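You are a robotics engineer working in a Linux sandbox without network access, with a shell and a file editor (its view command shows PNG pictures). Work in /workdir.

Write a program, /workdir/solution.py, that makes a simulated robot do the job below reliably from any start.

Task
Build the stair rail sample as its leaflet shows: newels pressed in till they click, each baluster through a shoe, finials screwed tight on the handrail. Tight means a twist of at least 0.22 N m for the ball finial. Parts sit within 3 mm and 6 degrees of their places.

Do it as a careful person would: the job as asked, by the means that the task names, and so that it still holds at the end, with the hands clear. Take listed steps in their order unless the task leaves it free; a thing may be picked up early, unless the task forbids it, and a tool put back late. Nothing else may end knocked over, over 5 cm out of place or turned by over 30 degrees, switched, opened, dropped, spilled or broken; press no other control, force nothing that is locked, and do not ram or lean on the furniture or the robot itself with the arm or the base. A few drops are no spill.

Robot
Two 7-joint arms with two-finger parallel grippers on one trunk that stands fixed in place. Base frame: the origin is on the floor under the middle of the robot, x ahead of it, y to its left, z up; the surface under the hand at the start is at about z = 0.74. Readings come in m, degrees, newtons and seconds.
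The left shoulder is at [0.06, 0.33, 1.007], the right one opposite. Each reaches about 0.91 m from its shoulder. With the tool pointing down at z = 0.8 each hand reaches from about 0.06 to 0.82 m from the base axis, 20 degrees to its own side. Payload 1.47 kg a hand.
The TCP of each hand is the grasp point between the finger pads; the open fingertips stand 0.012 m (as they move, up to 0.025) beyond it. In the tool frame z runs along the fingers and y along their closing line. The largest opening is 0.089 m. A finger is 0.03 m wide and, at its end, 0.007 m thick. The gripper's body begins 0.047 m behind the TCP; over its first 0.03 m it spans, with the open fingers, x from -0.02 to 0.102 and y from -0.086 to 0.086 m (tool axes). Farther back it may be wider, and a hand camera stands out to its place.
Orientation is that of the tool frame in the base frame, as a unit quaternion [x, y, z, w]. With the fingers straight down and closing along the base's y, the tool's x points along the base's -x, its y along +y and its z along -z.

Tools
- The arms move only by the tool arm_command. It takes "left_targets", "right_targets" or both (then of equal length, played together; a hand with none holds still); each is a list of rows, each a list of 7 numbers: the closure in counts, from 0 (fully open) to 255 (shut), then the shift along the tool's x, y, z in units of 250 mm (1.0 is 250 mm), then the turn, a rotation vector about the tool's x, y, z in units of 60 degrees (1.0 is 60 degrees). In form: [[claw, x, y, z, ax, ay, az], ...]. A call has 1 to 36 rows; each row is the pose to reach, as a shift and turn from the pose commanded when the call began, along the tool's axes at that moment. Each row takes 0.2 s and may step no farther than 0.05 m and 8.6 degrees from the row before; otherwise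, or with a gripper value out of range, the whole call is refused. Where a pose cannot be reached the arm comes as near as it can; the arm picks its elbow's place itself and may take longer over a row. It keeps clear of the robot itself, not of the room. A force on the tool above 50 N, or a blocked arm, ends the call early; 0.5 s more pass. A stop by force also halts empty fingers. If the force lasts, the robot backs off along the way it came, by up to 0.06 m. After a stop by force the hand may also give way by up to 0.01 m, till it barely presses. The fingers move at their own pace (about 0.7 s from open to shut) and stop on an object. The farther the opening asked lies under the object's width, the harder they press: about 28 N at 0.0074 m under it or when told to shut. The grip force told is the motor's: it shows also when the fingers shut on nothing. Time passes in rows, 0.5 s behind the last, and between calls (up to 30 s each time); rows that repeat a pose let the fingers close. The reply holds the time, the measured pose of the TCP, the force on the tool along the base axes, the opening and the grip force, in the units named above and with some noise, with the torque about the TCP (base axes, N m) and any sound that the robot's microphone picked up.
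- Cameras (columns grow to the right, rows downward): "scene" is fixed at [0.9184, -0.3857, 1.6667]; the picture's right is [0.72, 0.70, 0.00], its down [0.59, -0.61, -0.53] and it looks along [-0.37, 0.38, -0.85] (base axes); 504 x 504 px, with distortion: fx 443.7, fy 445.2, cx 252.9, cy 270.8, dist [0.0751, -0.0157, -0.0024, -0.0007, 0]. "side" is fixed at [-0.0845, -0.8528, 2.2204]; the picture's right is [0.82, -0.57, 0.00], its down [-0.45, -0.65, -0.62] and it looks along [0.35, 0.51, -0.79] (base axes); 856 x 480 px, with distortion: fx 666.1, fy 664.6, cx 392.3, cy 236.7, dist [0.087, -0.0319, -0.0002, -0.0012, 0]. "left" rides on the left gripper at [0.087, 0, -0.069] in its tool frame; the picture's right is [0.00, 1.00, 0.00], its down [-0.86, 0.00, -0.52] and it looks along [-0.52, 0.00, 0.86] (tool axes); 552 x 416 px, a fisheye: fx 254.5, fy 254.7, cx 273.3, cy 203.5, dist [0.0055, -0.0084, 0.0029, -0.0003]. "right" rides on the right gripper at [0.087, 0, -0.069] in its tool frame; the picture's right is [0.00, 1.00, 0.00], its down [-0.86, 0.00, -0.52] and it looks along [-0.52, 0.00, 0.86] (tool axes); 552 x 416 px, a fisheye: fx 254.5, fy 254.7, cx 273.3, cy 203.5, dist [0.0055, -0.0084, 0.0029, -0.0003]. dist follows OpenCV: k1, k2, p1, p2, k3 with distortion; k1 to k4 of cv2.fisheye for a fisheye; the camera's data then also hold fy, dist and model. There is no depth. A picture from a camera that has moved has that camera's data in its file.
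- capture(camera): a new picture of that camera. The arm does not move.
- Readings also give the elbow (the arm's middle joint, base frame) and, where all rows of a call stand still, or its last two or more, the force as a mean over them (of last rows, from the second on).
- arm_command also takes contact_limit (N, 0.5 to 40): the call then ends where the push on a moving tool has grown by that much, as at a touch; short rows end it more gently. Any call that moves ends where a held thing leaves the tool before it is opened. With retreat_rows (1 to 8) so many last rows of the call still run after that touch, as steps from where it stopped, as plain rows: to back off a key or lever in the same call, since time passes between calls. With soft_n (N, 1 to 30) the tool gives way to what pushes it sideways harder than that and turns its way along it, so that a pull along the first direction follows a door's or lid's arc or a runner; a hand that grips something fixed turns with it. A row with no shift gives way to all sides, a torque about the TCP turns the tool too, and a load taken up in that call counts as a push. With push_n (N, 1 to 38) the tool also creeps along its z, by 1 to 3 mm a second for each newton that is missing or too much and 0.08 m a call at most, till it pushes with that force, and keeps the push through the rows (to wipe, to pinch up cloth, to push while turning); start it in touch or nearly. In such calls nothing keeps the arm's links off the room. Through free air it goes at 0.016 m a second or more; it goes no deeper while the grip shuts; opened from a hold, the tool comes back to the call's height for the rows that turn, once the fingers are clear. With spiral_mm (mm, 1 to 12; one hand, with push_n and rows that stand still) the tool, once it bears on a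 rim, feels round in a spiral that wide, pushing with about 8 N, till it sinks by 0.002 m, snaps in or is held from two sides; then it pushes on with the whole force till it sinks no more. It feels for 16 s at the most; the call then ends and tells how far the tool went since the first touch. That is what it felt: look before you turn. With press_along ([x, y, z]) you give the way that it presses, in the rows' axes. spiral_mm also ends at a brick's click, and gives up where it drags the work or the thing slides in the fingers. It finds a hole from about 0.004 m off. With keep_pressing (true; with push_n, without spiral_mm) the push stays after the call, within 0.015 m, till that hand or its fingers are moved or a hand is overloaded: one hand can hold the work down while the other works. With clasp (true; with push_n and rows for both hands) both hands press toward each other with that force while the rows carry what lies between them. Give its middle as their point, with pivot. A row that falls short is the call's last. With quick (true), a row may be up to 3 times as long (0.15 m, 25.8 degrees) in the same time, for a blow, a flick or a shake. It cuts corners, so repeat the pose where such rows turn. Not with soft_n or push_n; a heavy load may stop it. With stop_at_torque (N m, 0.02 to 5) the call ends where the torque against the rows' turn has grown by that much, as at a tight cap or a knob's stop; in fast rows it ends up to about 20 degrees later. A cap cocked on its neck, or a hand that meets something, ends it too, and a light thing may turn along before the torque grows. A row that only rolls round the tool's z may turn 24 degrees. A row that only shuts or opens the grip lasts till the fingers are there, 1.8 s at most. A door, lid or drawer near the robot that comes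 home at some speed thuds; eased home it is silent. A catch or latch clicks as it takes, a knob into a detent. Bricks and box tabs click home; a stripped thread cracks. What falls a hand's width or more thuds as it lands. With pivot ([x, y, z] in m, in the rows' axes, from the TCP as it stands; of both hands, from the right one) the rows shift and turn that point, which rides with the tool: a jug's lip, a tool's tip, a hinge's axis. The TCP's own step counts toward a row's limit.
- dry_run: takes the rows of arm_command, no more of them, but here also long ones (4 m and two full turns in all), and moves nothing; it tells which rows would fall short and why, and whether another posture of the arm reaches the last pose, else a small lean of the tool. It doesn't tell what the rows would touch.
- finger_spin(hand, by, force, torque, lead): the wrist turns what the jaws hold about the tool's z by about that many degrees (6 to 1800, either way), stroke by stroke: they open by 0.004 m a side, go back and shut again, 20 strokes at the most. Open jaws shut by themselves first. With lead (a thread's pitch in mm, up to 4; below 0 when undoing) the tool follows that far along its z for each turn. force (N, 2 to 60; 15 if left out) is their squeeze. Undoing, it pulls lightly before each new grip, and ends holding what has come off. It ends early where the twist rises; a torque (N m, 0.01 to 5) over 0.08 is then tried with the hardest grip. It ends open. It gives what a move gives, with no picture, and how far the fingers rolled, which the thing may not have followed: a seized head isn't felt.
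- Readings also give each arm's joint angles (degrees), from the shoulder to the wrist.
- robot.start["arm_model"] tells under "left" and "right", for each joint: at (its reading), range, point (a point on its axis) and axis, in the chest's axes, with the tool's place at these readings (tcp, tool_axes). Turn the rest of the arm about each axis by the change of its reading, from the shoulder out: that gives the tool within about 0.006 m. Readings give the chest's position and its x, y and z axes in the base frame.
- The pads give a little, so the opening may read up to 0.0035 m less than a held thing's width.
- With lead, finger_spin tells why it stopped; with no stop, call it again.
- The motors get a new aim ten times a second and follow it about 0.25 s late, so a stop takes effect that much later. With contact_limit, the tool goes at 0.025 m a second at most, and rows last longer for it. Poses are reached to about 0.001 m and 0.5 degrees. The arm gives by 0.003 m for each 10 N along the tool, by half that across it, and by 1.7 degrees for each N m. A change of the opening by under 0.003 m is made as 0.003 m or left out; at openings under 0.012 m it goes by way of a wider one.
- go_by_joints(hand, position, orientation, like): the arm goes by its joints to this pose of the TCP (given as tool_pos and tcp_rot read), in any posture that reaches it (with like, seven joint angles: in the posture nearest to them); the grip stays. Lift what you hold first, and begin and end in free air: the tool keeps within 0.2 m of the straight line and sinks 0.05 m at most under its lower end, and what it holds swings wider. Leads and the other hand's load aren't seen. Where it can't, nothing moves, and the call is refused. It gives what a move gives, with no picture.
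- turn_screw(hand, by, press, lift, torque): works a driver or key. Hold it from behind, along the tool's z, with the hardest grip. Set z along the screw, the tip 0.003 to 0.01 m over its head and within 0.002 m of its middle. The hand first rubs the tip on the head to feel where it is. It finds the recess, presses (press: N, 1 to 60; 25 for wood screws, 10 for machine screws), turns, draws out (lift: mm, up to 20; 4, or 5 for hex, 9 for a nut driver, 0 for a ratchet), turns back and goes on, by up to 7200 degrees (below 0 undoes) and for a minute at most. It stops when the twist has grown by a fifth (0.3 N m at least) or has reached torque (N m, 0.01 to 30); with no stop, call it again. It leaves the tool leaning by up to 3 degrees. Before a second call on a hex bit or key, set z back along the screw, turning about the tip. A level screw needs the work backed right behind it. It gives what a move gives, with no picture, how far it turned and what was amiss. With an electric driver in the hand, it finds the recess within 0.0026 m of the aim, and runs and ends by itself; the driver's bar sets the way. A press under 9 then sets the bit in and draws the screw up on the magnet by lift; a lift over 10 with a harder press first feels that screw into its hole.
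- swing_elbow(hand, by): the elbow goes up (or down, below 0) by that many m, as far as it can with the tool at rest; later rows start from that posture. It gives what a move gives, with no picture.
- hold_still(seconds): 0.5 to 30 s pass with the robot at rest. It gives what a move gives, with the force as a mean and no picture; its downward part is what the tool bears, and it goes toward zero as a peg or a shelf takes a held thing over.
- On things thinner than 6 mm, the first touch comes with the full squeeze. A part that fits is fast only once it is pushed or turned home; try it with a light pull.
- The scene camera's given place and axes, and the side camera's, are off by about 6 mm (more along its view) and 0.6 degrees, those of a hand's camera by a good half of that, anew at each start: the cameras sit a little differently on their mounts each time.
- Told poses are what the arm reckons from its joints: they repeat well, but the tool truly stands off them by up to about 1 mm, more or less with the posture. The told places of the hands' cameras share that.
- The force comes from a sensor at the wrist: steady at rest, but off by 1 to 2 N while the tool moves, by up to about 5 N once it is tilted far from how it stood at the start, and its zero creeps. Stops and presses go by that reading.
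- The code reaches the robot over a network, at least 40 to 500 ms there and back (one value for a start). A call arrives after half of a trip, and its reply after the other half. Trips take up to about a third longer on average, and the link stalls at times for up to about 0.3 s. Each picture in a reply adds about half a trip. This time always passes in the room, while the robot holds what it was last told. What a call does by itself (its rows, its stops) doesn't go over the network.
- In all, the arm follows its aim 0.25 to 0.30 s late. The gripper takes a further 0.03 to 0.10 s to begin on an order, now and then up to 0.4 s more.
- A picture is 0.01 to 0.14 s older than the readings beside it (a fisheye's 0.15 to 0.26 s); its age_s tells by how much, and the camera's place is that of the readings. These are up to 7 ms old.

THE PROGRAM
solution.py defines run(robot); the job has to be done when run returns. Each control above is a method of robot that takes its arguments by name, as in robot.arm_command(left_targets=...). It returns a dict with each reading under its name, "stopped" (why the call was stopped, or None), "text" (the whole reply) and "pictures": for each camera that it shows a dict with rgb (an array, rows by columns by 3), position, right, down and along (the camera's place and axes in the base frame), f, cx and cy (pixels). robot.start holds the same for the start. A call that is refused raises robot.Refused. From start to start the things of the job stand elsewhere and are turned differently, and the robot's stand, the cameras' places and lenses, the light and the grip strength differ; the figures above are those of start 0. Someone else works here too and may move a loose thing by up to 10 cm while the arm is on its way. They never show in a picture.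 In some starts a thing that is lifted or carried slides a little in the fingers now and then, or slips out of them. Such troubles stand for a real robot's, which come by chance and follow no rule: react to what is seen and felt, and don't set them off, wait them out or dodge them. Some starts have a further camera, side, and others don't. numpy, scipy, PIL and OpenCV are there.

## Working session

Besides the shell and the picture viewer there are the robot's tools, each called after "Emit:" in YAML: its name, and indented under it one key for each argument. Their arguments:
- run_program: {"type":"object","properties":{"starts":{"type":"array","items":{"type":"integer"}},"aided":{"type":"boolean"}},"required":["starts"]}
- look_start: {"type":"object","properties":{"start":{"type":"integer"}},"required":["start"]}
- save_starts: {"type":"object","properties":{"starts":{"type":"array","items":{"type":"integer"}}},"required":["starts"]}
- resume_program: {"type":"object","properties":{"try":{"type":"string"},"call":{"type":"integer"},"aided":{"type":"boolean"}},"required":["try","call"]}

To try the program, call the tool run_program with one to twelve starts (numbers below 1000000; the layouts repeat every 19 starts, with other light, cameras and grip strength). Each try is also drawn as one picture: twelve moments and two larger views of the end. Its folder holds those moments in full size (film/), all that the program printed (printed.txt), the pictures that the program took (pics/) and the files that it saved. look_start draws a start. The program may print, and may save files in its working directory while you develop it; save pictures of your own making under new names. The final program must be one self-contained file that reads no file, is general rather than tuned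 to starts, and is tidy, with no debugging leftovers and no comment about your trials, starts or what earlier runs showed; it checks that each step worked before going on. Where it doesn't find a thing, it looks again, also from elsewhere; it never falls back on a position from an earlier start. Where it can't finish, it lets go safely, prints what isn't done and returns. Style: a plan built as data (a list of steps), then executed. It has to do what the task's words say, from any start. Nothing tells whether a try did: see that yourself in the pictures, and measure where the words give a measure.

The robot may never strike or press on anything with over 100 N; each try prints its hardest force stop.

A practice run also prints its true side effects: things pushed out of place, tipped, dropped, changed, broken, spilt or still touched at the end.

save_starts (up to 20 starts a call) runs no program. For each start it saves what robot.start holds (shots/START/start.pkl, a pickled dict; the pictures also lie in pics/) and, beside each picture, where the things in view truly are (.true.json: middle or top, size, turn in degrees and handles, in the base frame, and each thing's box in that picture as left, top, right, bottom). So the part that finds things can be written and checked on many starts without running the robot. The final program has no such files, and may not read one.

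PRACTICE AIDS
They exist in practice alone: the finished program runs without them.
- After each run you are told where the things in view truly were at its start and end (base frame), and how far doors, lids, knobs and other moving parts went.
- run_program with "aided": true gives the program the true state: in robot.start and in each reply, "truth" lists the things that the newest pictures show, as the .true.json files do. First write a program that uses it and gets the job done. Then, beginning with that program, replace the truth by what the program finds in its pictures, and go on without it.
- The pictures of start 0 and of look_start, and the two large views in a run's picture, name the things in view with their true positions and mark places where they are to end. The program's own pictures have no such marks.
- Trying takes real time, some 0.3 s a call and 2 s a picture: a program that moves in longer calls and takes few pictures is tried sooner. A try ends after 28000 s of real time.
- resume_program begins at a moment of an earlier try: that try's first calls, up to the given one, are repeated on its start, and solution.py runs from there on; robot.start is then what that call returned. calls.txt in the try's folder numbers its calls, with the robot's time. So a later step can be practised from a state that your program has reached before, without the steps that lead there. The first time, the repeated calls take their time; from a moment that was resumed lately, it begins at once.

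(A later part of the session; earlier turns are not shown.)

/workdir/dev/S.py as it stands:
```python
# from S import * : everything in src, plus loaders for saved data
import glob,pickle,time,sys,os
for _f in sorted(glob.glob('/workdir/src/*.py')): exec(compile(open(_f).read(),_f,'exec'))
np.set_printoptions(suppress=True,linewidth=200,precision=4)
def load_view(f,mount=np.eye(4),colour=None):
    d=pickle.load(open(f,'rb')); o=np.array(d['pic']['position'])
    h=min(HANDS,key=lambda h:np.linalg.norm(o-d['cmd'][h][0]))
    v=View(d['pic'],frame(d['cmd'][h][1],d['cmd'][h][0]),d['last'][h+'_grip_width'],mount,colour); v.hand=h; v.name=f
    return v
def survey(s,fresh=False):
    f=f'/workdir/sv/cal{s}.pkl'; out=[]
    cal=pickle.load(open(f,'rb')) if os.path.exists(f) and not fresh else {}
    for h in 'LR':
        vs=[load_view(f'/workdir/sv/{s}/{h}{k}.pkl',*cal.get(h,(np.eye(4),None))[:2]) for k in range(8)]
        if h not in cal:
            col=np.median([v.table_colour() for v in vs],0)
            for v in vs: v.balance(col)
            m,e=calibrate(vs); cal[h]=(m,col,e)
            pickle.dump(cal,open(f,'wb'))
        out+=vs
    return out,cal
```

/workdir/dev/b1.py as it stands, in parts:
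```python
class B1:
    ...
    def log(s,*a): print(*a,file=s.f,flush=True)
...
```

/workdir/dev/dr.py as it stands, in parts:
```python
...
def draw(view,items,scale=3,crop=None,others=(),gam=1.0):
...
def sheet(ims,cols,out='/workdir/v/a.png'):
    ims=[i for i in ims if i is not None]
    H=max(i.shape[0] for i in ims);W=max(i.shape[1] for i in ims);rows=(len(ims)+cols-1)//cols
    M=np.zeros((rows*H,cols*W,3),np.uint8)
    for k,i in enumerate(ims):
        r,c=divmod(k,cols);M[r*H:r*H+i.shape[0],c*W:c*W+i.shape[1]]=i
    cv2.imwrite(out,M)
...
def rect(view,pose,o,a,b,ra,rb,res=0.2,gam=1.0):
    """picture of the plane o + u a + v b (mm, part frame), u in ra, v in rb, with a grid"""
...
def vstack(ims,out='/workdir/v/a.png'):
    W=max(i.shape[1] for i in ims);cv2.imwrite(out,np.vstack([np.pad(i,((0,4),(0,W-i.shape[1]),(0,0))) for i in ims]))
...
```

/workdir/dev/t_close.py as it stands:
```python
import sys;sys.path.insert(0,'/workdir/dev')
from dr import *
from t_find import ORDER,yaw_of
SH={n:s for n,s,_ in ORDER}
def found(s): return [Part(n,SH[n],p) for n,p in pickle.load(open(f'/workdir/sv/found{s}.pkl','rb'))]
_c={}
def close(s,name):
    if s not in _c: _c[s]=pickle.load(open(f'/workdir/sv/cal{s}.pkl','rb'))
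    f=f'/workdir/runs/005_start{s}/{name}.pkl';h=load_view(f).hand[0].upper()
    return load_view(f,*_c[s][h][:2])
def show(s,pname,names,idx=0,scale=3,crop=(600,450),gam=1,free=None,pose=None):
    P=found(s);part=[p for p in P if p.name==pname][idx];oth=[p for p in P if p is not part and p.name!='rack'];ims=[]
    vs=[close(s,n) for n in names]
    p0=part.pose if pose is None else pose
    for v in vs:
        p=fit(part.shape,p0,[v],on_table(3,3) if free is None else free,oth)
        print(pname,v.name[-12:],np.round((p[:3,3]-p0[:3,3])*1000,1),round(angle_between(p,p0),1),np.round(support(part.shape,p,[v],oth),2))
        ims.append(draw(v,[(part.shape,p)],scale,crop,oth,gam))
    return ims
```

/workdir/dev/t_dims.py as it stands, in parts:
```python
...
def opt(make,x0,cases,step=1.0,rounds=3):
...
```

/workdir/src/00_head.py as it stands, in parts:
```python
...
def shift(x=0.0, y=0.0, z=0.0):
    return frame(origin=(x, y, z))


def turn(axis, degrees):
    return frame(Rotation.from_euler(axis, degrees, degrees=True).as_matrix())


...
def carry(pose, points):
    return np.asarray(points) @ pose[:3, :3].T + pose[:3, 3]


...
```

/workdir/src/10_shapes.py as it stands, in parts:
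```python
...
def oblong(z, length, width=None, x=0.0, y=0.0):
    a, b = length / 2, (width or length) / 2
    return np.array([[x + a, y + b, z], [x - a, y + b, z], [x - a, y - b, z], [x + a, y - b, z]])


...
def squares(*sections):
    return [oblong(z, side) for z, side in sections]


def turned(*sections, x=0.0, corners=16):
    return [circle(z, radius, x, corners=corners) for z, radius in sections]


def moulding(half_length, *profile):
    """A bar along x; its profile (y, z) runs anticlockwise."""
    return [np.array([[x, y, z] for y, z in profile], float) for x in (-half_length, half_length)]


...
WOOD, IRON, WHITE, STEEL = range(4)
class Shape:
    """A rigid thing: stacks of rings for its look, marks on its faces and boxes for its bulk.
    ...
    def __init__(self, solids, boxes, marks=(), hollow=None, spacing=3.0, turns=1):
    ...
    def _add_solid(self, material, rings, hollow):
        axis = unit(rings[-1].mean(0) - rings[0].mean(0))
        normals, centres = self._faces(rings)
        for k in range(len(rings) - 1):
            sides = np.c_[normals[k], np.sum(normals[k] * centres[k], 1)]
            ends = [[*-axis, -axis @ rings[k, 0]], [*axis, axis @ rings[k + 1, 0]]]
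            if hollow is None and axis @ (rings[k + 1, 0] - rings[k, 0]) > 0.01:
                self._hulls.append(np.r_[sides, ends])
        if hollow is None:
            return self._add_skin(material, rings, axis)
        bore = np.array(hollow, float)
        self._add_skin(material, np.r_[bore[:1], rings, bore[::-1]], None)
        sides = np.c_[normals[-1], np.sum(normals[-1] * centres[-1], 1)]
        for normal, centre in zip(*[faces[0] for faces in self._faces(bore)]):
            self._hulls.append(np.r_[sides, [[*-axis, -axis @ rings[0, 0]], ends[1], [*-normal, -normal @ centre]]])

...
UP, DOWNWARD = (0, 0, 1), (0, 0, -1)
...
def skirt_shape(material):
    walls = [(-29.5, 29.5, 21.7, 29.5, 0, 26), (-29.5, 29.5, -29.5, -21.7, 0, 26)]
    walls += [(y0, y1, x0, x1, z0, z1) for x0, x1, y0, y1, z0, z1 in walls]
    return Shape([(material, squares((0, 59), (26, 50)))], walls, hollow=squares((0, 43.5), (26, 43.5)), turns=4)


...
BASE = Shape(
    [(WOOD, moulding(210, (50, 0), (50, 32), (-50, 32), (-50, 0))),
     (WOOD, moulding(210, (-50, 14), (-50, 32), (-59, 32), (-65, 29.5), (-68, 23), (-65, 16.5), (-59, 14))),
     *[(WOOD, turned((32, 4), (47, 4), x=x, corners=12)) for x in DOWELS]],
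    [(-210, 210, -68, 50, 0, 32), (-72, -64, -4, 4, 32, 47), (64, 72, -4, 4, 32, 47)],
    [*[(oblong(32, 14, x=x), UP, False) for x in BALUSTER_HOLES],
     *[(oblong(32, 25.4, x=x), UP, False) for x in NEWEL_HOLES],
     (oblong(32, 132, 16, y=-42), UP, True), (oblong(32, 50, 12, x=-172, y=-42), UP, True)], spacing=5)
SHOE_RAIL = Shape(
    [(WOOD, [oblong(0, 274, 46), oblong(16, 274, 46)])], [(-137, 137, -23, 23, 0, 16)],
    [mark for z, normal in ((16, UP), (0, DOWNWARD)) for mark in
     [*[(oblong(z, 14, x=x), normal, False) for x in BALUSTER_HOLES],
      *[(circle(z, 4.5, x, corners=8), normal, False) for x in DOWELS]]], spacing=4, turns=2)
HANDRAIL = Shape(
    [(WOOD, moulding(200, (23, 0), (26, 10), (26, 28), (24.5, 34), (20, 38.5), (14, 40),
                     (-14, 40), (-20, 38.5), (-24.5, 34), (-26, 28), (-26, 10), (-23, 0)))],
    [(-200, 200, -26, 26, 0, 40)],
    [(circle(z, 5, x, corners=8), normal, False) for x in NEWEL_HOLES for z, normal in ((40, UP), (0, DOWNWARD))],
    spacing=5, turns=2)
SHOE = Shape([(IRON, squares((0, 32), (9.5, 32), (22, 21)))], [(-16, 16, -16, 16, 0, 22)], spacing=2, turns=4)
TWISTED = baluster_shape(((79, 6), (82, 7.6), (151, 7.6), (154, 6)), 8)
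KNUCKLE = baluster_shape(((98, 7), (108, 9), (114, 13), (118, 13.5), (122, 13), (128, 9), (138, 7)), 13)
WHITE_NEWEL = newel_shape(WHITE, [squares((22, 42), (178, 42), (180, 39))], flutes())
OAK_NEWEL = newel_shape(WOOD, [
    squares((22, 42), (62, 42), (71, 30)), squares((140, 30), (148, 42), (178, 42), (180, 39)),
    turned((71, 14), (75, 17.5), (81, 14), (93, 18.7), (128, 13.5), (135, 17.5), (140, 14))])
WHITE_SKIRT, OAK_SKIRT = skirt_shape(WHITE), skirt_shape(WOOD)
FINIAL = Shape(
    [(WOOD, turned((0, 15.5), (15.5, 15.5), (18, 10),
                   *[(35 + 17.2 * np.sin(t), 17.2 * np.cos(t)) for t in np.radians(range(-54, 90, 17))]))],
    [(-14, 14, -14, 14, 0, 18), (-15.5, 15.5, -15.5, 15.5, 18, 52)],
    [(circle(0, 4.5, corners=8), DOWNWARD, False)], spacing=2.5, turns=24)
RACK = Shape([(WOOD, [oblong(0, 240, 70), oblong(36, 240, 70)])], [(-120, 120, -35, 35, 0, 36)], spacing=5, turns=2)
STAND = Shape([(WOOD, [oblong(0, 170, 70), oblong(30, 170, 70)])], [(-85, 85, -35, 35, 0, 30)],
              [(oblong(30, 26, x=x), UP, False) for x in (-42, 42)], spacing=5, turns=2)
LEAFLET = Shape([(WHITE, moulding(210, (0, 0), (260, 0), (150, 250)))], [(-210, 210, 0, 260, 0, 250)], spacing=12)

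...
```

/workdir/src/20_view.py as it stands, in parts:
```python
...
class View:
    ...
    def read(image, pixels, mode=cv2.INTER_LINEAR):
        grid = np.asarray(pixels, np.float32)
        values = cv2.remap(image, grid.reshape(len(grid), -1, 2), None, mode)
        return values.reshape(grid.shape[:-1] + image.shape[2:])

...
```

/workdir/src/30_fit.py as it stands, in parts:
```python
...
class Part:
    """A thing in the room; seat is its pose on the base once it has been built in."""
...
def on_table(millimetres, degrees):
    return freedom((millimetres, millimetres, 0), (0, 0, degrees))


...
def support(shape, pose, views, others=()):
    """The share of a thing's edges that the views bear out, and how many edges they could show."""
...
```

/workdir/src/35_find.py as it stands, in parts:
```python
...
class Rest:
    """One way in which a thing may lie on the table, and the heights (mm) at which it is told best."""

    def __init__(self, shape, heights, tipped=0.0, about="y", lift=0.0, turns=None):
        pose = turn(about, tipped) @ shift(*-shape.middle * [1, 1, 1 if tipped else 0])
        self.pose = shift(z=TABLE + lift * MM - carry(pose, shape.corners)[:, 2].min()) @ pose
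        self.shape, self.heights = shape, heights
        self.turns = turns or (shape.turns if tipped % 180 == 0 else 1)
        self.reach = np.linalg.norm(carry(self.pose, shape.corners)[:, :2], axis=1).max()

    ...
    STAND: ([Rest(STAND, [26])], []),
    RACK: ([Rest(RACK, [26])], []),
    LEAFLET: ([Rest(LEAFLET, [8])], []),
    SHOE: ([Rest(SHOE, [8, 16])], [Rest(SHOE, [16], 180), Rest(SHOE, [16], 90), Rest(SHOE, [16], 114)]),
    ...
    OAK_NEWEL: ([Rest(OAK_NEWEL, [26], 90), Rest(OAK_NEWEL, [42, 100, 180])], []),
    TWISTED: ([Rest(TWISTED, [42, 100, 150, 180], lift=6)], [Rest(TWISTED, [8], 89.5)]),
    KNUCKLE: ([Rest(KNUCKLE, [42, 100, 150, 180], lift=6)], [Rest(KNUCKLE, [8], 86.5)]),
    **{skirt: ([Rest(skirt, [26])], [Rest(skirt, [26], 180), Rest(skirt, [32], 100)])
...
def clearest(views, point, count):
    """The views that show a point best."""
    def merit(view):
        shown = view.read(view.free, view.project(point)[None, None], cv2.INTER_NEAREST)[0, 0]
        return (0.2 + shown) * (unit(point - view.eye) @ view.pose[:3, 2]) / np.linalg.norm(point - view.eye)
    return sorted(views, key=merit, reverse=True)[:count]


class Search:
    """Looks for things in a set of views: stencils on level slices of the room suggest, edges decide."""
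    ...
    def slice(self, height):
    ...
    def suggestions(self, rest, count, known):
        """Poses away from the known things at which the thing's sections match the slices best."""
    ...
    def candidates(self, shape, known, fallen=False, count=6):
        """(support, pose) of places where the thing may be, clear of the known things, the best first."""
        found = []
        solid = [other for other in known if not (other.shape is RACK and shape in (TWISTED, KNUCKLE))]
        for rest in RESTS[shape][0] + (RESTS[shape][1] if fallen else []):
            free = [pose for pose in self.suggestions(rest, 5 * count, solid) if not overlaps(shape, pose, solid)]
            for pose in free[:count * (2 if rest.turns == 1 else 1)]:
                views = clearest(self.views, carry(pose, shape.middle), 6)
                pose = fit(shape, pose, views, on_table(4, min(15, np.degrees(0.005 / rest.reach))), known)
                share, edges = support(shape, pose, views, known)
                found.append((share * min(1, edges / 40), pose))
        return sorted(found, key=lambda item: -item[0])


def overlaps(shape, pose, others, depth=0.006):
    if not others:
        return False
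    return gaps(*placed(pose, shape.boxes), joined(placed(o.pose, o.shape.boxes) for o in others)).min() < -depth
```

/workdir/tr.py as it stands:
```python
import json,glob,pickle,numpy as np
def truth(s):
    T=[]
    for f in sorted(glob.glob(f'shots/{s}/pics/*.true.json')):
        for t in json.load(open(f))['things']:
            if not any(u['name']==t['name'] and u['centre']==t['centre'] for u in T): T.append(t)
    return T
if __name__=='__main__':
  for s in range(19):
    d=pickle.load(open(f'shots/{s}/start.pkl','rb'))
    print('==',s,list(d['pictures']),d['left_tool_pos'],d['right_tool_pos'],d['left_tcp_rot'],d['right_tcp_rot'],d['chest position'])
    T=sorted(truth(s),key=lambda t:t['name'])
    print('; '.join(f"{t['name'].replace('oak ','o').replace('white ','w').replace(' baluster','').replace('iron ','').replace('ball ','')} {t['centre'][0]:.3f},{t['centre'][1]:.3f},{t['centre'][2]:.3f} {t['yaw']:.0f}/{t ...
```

View /workdir/v/a.png

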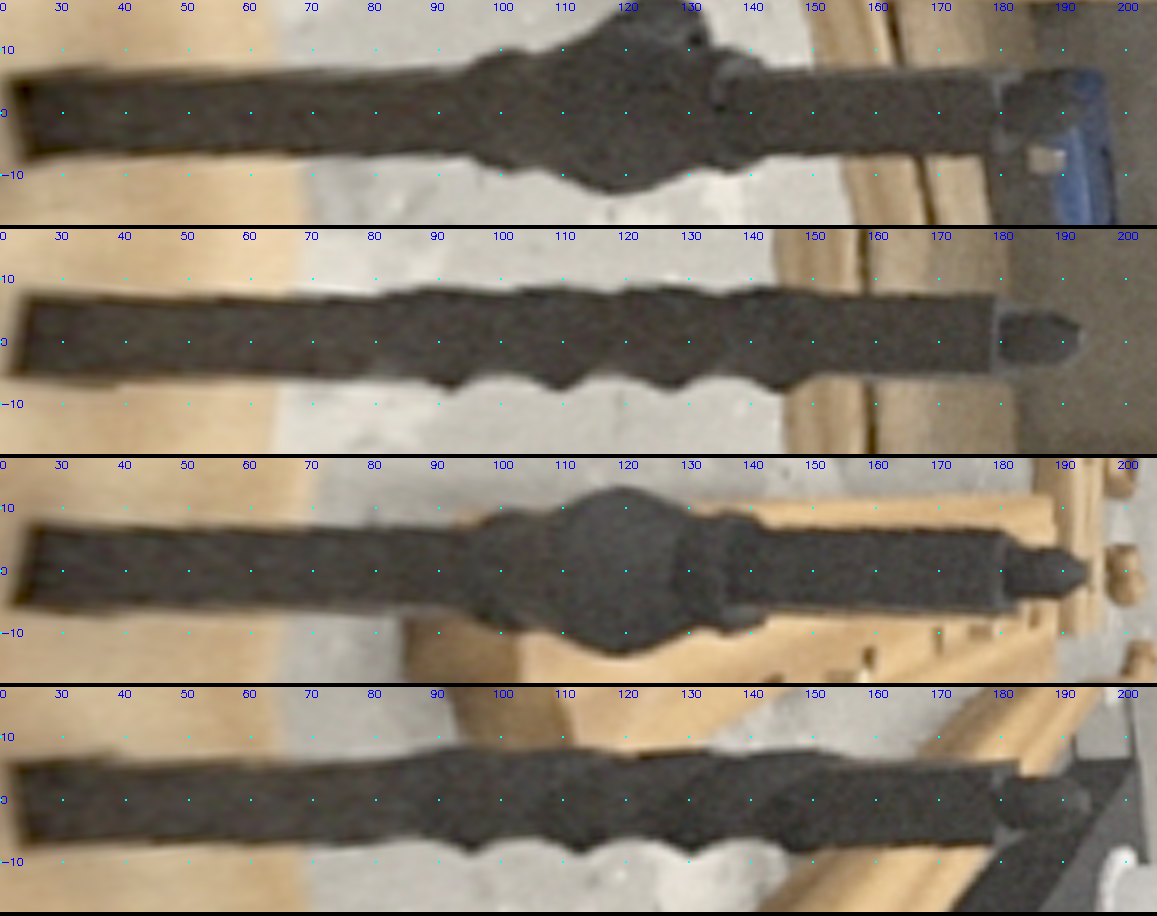

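```bash
cd /workdir; python3 - <<'E'
p='src/10_shapes.py';s=open(p).read()
def rep(a,b):
    global s
    assert a in s,a
    s=s.replace(a,b)
rep("squares((0, 59), (26, 50))","squares((0, 59), (17.5, 59), (26, 49.5))")
rep('''        sides = np.c_[normals[-1], np.sum(normals[-1] * centres[-1], 1)]
''','''        sides = np.c_[normals.reshape(-1, 3), np.sum(normals * centres, 2).ravel()]
''')
rep('''turned((0, 15.5), (15.5, 15.5), (18, 10),
                   *[(35 + 17.2 * np.sin(t), 17.2 * np.cos(t))''','''turned((0, 15.5), (15.2, 15.5), (17, 10),
                   *[(34.4 + 17.6 * np.sin(t), 17.6 * np.cos(t))''')
rep("oblong(36, 240, 70)])], [(-120, 120, -35, 35, 0, 36)]","oblong(38, 240, 70)])], [(-120, 120, -35, 35, 0, 38)]")
rep("for x in (-42, 42)","for x in (-45, 45)")
rep('''(23, 0), (26, 10), (26, 28), (24.5, 34), (20, 38.5), (14, 40),
                     (-14, 40), (-20, 38.5), (-24.5, 34), (-26, 28), (-26, 10), (-23, 0)''','''(23, 0), (25.2, 9), (25.2, 32), (23.5, 37), (19, 40),
                     (-19, 40), (-23.5, 37), (-25.2, 32), (-25.2, 9), (-23, 0)''')
rep('''    [(WOOD, moulding(210, (50, 0), (50, 32), (-50, 32), (-50, 0))),
     (WOOD, moulding(210, (-50, 14), (-50, 32), (-59, 32), (-65, 29.5), (-68, 23), (-65, 16.5), (-59, 14))),
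''','''    [(WOOD, moulding(210, (50, 0), (50, 32), (-58, 32), (-63, 31), (-67, 27), (-68, 22), (-66, 16), (-50, 0))),
''')
rep("(oblong(32, 132, 16, y=-42), UP, True)","(oblong(32, 132, 17, y=-41.5), UP, True)")
rep("((98, 7), (108, 9), (114, 13), (118, 13.5), (122, 13), (128, 9), (138, 7))","((96, 6.5), (101, 9), (107, 8.5), (115, 13), (121, 13), (129, 8.5), (135, 9), (140, 6.5))")
rep("((79, 6), (82, 7.6), (151, 7.6), (154, 6))","((80, 6), (86, 7.6), (146, 7.6), (152, 6))")
rep("LEAFLET = Shape([(WHITE, moulding(210, (0, 0), (260, 0), (150, 250)))], [(-210, 210, 0, 260, 0, 250)], spacing=12)","LEAFLET = Shape([(WHITE, moulding(210, (0, 0), (2, 0), (152, 254), (150, 255)))], [(-210, 210, 0, 260, 0, 250)], spacing=12)")
open(p,'w').write(s)
E
cat > /tmp/t.py <<'E'
import sys;sys.path.insert(0,'/workdir/dev')
from t_close import *
vs,_=survey(3)
p=shift(0.735,0.0,TABLE)@turn('z',-80.5)
V=clearest(vs,carry(p,LEAFLET.middle),8)
p=fit(LEAFLET,p,V,on_table(15,3));print(p[:3,3],support(LEAFLET,p,V))
sheet([draw(v,[(LEAFLET,p)],1.1) for v in V[:6]],3)
E
python3 /tmp/t.py
```

```text
[ 0.7468 -0.0054  0.74  ] (0.4768183517655894, 735.7478139809666)
```

View /workdir/v/a.png

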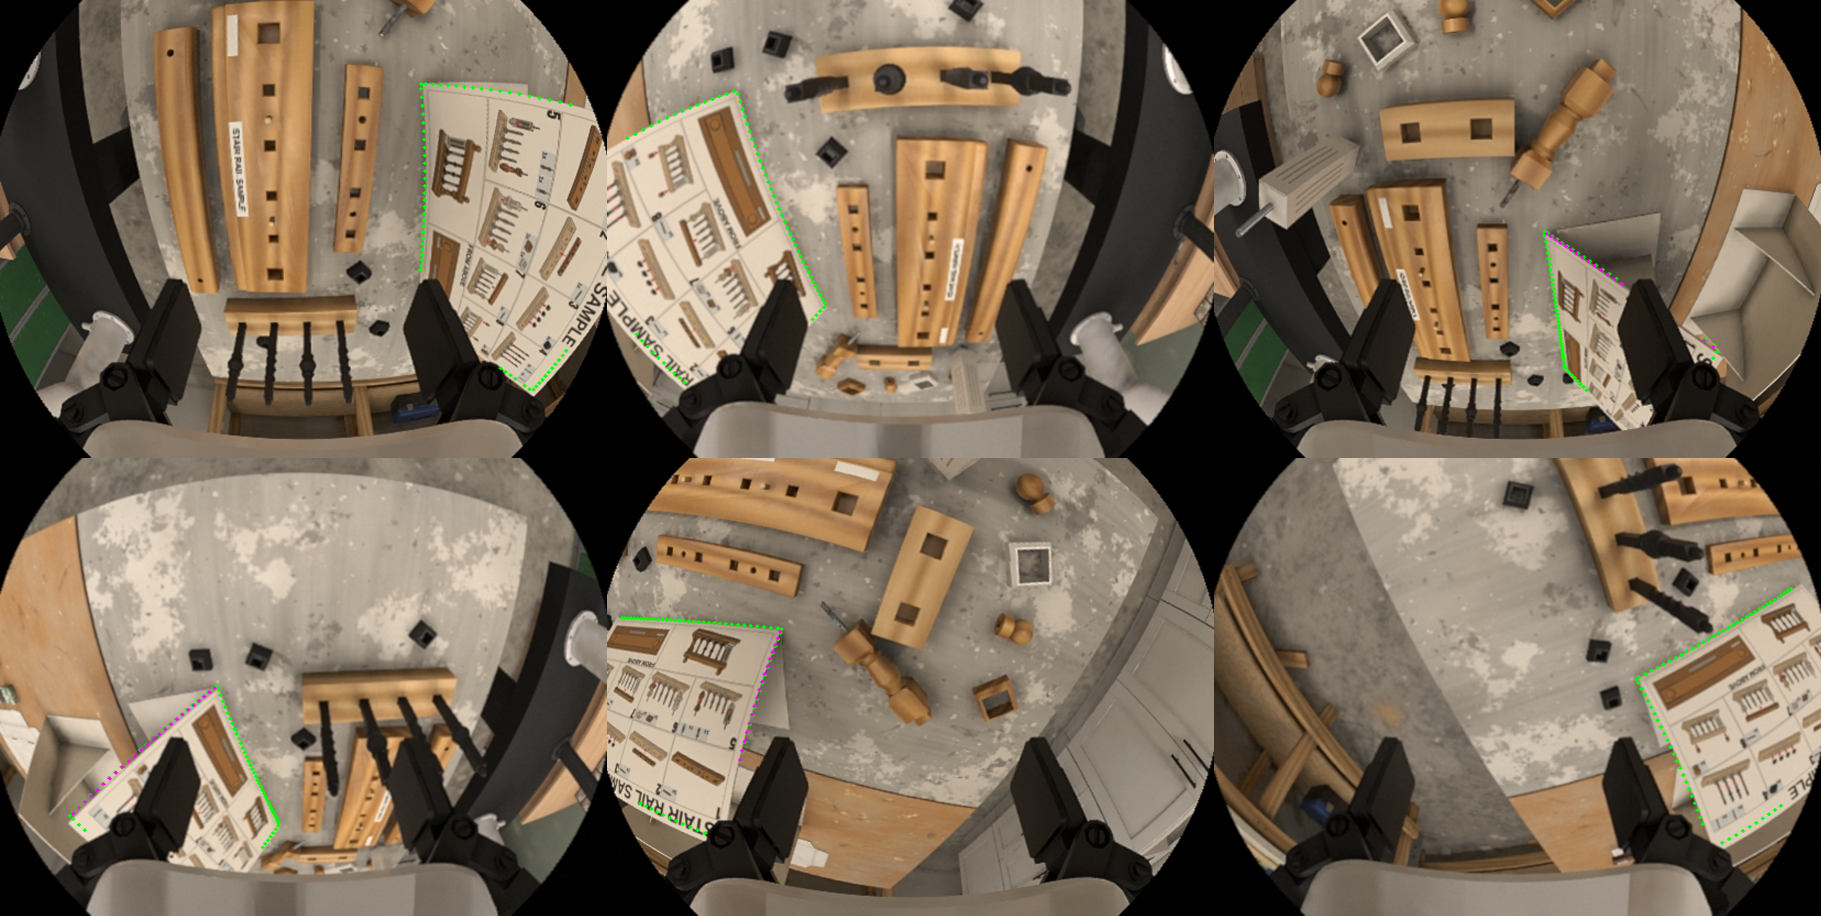

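```bash
cd /workdir; cat > /tmp/t.py <<'E'
import sys;sys.path.insert(0,'/workdir/dev');sys.argv=['','x']
from t_close import *
src=open('/workdir/dev/t_dims.py').read().split("if sys.argv[1]")[0];exec(src)
vs,_=survey(3)
p=shift(0.7468,-0.0054,TABLE)@turn('z',-80.5)
V=clearest(vs,carry(p,LEAFLET.middle),8)
mk=lambda w,l,a:Shape([(WHITE,moulding(w,(0,0),(1,0),(1+l*np.sin(np.radians(a)),l*np.cos(np.radians(a))-.5),(l*np.sin(np.radians(a)),l*np.cos(np.radians(a)))))],B,spacing=10)
c=[[p,V,[]]]
opt(mk,[210,316,30.5],c,2,4)
p=c[0][0];a=np.radians(30)
vstack([rect(v,p,(0,0,0),(1,0,0),(0,np.sin(a),np.cos(a)),(-230,230),(-10,340),0.5) for v in V[:2]])
E
python3 /tmp/t.py
```

```text
[208.  320.   28.5] 0.544
[210.  320.   28.5] 0.592
[209.5 320.5  29. ] 0.596
[209.25 320.75  29.  ] 0.598
```

View /workdir/v/a.png

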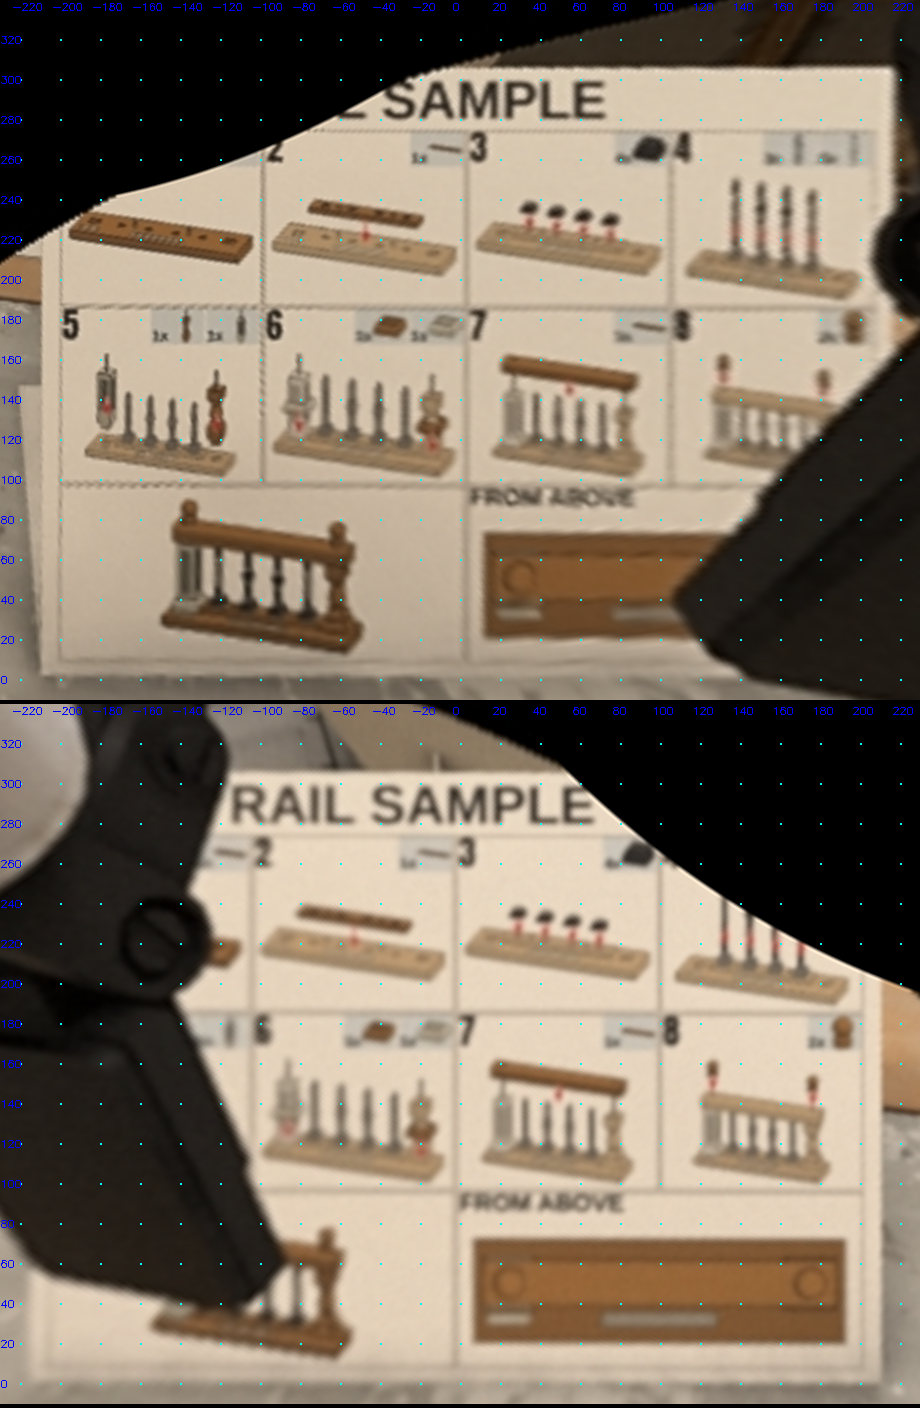

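```bash
cd /workdir; python3 - <<'E'
def edit(p,*pairs):
    s=open(p).read()
    for a,b in pairs:
        assert a in s,a
        s=s.replace(a,b)
    open(p,'w').write(s)
open('/workdir/dev/ed.py','w').write('''def edit(p,*pairs):
    p='/workdir/'+p
    s=open(p).read()
    for a,b in pairs:
        assert s.count(a)==1,(s.count(a),a)
        s=s.replace(a,b)
    open(p,'w').write(s)
''')
edit('src/10_shapes.py',("LEAFLET = Shape([(WHITE, moulding(210, (0, 0), (2, 0), (152, 254), (150, 255)))], [(-210, 210, 0, 260, 0, 250)], spacing=12)",
'''LEAFLET = Shape(
    [(WHITE, moulding(210, (0, 0), (1, 0), (154, 265.5), (153, 266)))],
    [(-210, 210, 19 * k, 200, 0, 33.3 * (k + 1)) for k in range(8)],
    [([(x, 0.5 * up, 0.866 * up) for x, up in ((9, 21), (193, 21), (193, 73), (9, 73))], (0, -0.866, 0.5), False)],
    spacing=10)
LEAFLET_PICTURE = Shape([(WOOD, [oblong(z, 195, 60, x=101, y=23) for z in (0, 42)])], [(9, 193, 0, 46, 0, 42)])'''))
edit('src/35_find.py',
('''    def __init__(self, shape, heights, tipped=0.0, about="y", lift=0.0, turns=None):
        pose = turn(about, tipped) @ shift(*-shape.middle * [1, 1, 1 if tipped else 0])
        self.pose = shift(z=TABLE + lift * MM - carry(pose, shape.corners)[:, 2].min()) @ pose
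''','''    def __init__(self, shape, heights, tipped=0.0, about="y", turns=None):
        pose = turn(about, tipped) @ shift(*-shape.middle)
        self.pose = shift(z=TABLE - carry(pose, shape.corners)[:, 2].min()) @ pose
'''),
("LEAFLET: ([Rest(LEAFLET, [8])], []),","LEAFLET: ([Rest(LEAFLET_PICTURE, [42])], []),"),
("RACK: ([Rest(RACK, [26])], []),","RACK: ([Rest(RACK, [32])], []),"),
('''    TWISTED: ([Rest(TWISTED, [42, 100, 150, 180], lift=6)], [Rest(TWISTED, [8], 89.5)]),
    KNUCKLE: ([Rest(KNUCKLE, [42, 100, 150, 180], lift=6)], [Rest(KNUCKLE, [8], 86.5)]),''','''    TWISTED: ([], [Rest(TWISTED, [8], 89.5)]),
    KNUCKLE: ([], [Rest(KNUCKLE, [8], 86.5)]),'''),
('''        solid = [other for other in known if not (other.shape is RACK and shape in (TWISTED, KNUCKLE))]
''',''),
("self.suggestions(rest, 5 * count, solid) if not overlaps(shape, pose, solid)]","self.suggestions(rest, 5 * count, known) if not overlaps(shape, pose, known)]"),
('''                pose = fit(shape, pose, views, on_table(4, min(15, np.degrees(0.005 / rest.reach))), known)
''','''                doubt = 8 if shape is LEAFLET else 4
                pose = fit(shape, pose, views, on_table(doubt, min(15, np.degrees(doubt * MM / rest.reach))), known)
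'''),
('''def overlaps(shape, pose, others, depth=0.006):''','''# What lies on the table, the most telling first: (name, shape, how many).
KIT = [("base", BASE, 1), ("leaflet", LEAFLET, 1), ("handrail", HANDRAIL, 1), ("rack", RACK, 1),
       ("shoe rail", SHOE_RAIL, 1), ("newel stand", STAND, 1), ("oak newel", OAK_NEWEL, 1),
       ("white newel", WHITE_NEWEL, 1), ("oak skirt", OAK_SKIRT, 1), ("white skirt", WHITE_SKIRT, 1),
       ("finial", FINIAL, 2), ("shoe", SHOE, 4)]
CONVINCING = 0.4


def balusters_in(rack, views, known):
    """The balusters that stand in the rack's four holes."""
    found = []
    for x in (-90, -30, 30, 90):
        start, options = rack.pose @ shift(x * MM, 0, 6 * MM), []
        near = clearest(views, carry(start, TWISTED.middle), 8)
        for name, shape in (("twisted baluster", TWISTED), ("knuckle baluster", KNUCKLE)):
            pose = fit(shape, start, near, on_table(1.5, 0.5), known)
            options.append((support(shape, pose, near, known)[0], Part(name, shape, pose)))
        share, part = max(options, key=lambda option: option[0])
        if share > 0.3:
            found.append(part)
    return found


def find_kit(views, known, fallen=False):
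    """Adds to the known things whatever the views show of the rest."""
    search = Search(views)
    for name, shape, count in KIT:
        missing = count - sum(part.shape is shape for part in known)
        for share, pose in search.candidates(shape, known, fallen, missing + 3) if missing else []:
            if missing and share > CONVINCING and not overlaps(shape, pose, known):
                known.append(Part(name, shape, pose))
                missing -= 1
                if shape is RACK:
                    known.extend(balusters_in(known[-1], views, known))


def overlaps(shape, pose, others, depth=0.006):'''))
E
cat > dev/t_find.py <<'E'
import sys;sys.path.insert(0,'/workdir/dev');sys.path.insert(0,'/workdir')
from dr import *
import S
os.chdir('/workdir')
from tr import truth
ORDER=KIT+[('twisted baluster',TWISTED,2),('knuckle baluster',KNUCKLE,2)]
TN={'base':'oak sample base','handrail':'oak handrail','shoe rail':'oak shoe rail','oak skirt':'oak newel skirt','white skirt':'white newel skirt','finial':'ball finial','shoe':'iron shoe'}
def yaw_of(p): return np.degrees(np.arctan2(p[1,0],p[0,0])) if abs(p[2,2])>.7 else np.degrees(np.arctan2(p[1,2],p[0,2]))
if __name__=='__main__':
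  orig=Search.candidates;log=[]
  def cand(self,shape,*a,**k):
    c=orig(self,shape,*a,**k);n=[n for nm,s,n in KIT if s is shape][0];sc=[x[0] for x in c]+[0]*5
    far=[x[0] for x in c[n:] if all(np.linalg.norm(carry(x[1],shape.middle)-carry(y[1],shape.middle))>0.02 for y in c[:n])]+[0]
    log.append(f"{sc[n-1]*100:.0f}/{sc[n]*100:.0f}/{far[0]*100:.0f}".ljust(8));return c
  Search.candidates=cand
  for s in map(int,sys.argv[1:]):
    vs,cal=survey(s);T=truth(s);known=[];t0=time.time();log.clear()
    find_kit(vs,known);bad=[]
    for t in T:
        e=min([np.linalg.norm(p.middle-t['centre']) for p in known if TN.get(p.name,p.name)==t['name']]+[1])
        if e>0.0035: bad.append((t['name'],round(e*1000)))
    print(f'{s:2d}',len(known),*log,bad,round(time.time()-t0),flush=True)
    pickle.dump([(p.name,p.pose) for p in known],open(f'sv/found{s}.pkl','wb'))
E
export OMP_NUM_THREADS=1 OPENBLAS_NUM_THREADS=1; (python3 dev/t_find.py 0 1 2 3 4 5 6 7 8 9 > /tmp/a 2>&1 & python3 dev/t_find.py 10 11 12 13 14 15 16 17 18 > /tmp/b 2>&1; wait); echo "      base     leaflet  handrail rack     shoerail stand    oaknewel whnewel  oakskirt whskirt  finial   shoe"; cat /tmp/a /tmp/b
```

```text
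      base     leaflet  handrail rack     shoerail stand    oaknewel whnewel  oakskirt whskirt  finial   shoe
 0 15 74/44/40 64/27/27 60/42/42 14/4/4   74/45/45 77/9/9   58/19/19 55/43/43 64/9/9   60/20/20 67/38/18 80/15/15 [('twisted baluster', 1000), ('knuckle baluster', 1000), ('knuckle baluster', 1000), ('twisted baluster', 1000)] 22
 1 15 69/40/36 57/17/17 57/14/14 9/9/9    64/47/47 76/30/30 54/19/19 63/49/49 66/9/9   62/27/27 72/41/19 85/16/16 [('twisted baluster', 1000), ('knuckle baluster', 1000), ('knuckle baluster', 1000), ('twisted baluster', 1000)] 21
 2 15 70/42/39 60/22/22 58/9/9   6/6/6    78/47/47 66/30/30 42/19/19 42/19/19 53/17/17 51/16/16 61/35/20 84/16/16 [('twisted baluster', 1000), ('knuckle baluster', 1000), ('knuckle baluster', 1000), ('twisted baluster', 1000)] 21
 3 20 69/37/28 62/19/19 55/13/13 63/7/7   71/44/44 77/3/3   57/18/18 49/17/17 61/7/7   58/25/22 63/34/23 81/15/15 [] 21
 4 20 68/37/32 60/15/15 59/11/11 49/9/9   68/43/43 76/4/4   54/33/33 45/27/27 58/8/8   59/20/20 63/62/16 83/16/16 [] 21
 5 15 68/33/8  62/23/23 57/9/9   26/20/20 74/47/47 76/10/10 56/18/18 55/41/41 62/14/14 59/20/20 62/35/18 81/16/16 [('twisted baluster', 1000), ('knuckle baluster', 1000), ('knuckle baluster', 1000), ('twisted baluster', 1000)] 21
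 6 20 71/37/22 63/16/16 57/10/10 58/10/10 73/47/47 74/7/7   50/16/16 45/11/11 59/17/17 54/18/18 61/37/11 86/16/16 [] 22
 7 15 72/39/33 64/43/43 61/7/7   9/9/9    73/46/46 73/30/30 54/32/32 43/17/15 58/8/8   51/21/21 63/40/20 89/17/17 [('twisted baluster', 1000), ('knuckle baluster', 1000), ('knuckle baluster', 1000), ('twisted baluster', 1000)] 20
 8 15 78/44/37 67/15/15 58/40/40 13/9/9   73/46/46 81/4/4   62/22/22 58/43/37 64/16/16 61/27/27 67/37/22 86/18/18 [('twisted baluster', 1000), ('knuckle baluster', 1000), ('knuckle baluster', 1000), ('twisted baluster', 1000)] 20
 9 14 67/36/12 60/19/19 58/10/10 12/10/10 68/45/45 69/4/4   50/20/20 42/30/27 56/6/6   49/28/19 36/36/32 74/15/15 [('twisted baluster', 1000), ('knuckle baluster', 1000), ('knuckle baluster', 1000), ('twisted baluster', 1000)] 19
10 14 67/37/32 58/20/20 56/40/40 13/10/10 65/37/37 77/7/7   48/16/16 59/10/10 15/9/9   62/20/20 71/37/26 84/16/16 [('twisted baluster', 1000), ('knuckle baluster', 1000), ('knuckle baluster', 1000), ('twisted baluster', 1000), ('oak newel skirt', 1000), ('oak newel', 4)] 21
11 14 27/24/23 59/15/15 62/9/9   14/11/11 73/44/44 71/8/8   47/17/17 55/40/36 61/23/23 59/14/14 65/39/25 81/16/16 [('oak sample base', 1000), ('twisted baluster', 1000), ('knuckle baluster', 1000), ('knuckle baluster', 1000), ('twisted baluster', 1000)] 21
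12 15 73/41/36 56/16/16 49/39/39 13/7/7   69/45/45 76/4/4   55/21/21 52/33/33 58/13/13 55/19/19 58/37/23 76/13/13 [('twisted baluster', 1000), ('knuckle baluster', 1000), ('knuckle baluster', 1000), ('twisted baluster', 1000)] 21
13 15 75/42/42 65/16/16 58/41/41 12/7/7   73/47/47 77/7/7   60/24/24 51/38/38 66/6/6   62/25/25 69/35/19 85/14/14 [('twisted baluster', 1000), ('knuckle baluster', 1000), ('knuckle baluster', 1000), ('twisted baluster', 1000)] 21
14 15 71/36/15 64/18/18 60/8/8   14/13/13 73/43/43 78/9/9   60/20/20 61/44/38 65/12/12 61/24/24 67/36/19 83/17/17 [('twisted baluster', 1000), ('knuckle baluster', 1000), ('knuckle baluster', 1000), ('twisted baluster', 1000)] 21
15 14 70/36/9  57/16/16 52/12/12 14/14/14 73/41/41 9/8/8    50/15/15 51/40/34 59/23/23 57/19/19 63/34/23 70/16/16 [('twisted baluster', 1000), ('knuckle baluster', 1000), ('knuckle baluster', 1000), ('twisted baluster', 1000)] 21
16 15 71/39/33 63/18/18 63/8/8   10/8/8   71/47/47 74/5/5   55/19/19 50/36/32 57/8/8   55/19/19 56/35/19 80/15/15 [('twisted baluster', 1000), ('knuckle baluster', 1000), ('knuckle baluster', 1000), ('twisted baluster', 1000)] 21
17 20 68/38/37 61/20/20 54/7/7   44/13/13 72/43/43 70/10/10 51/19/19 45/35/35 53/14/14 49/17/17 56/38/19 79/15/15 [] 22
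18 15 71/35/13 56/16/16 59/11/11 10/10/10 74/45/45 75/8/8   46/18/18 40/11/11 58/17/17 57/56/18 60/37/18 82/15/15 [('twisted baluster', 1000), ('knuckle baluster', 1000), ('knuckle baluster', 1000), ('twisted baluster', 1000)] 20
```

```bash
cd /workdir; cat > /tmp/t.py <<'E'
import sys;sys.path.insert(0,'/workdir/dev')
from t_close import *
ims=[]
for s,shape,nk in ((0,RACK,3),(11,BASE,0),(15,STAND,4),(10,OAK_SKIRT,7),(9,FINIAL,9)):
    vs,_=survey(s);se=Search(vs);known=found(s)[:nk];r=RESTS[shape][0][0]
    im=np.ascontiguousarray((se.slice(r.heights[0])*255).astype(np.uint8)[...,::-1])
    for k,p in enumerate(list(se.suggestions(r,8,known))[:8]):
        c=(carry(p,shape.corners)[:,:2]-AREA[:,0])/0.002
        cv2.polylines(im,[cv2.convexHull(c[:,::-1].round().astype(np.int32))],True,(255,255,255),1);cv2.putText(im,str(k),tuple(c.mean(0)[::-1].astype(int)),0,0.5,(0,255,255),1)
    ims.append(im)
sheet(ims,2)
E
python3 /tmp/t.py
```

```text
(no output)
```

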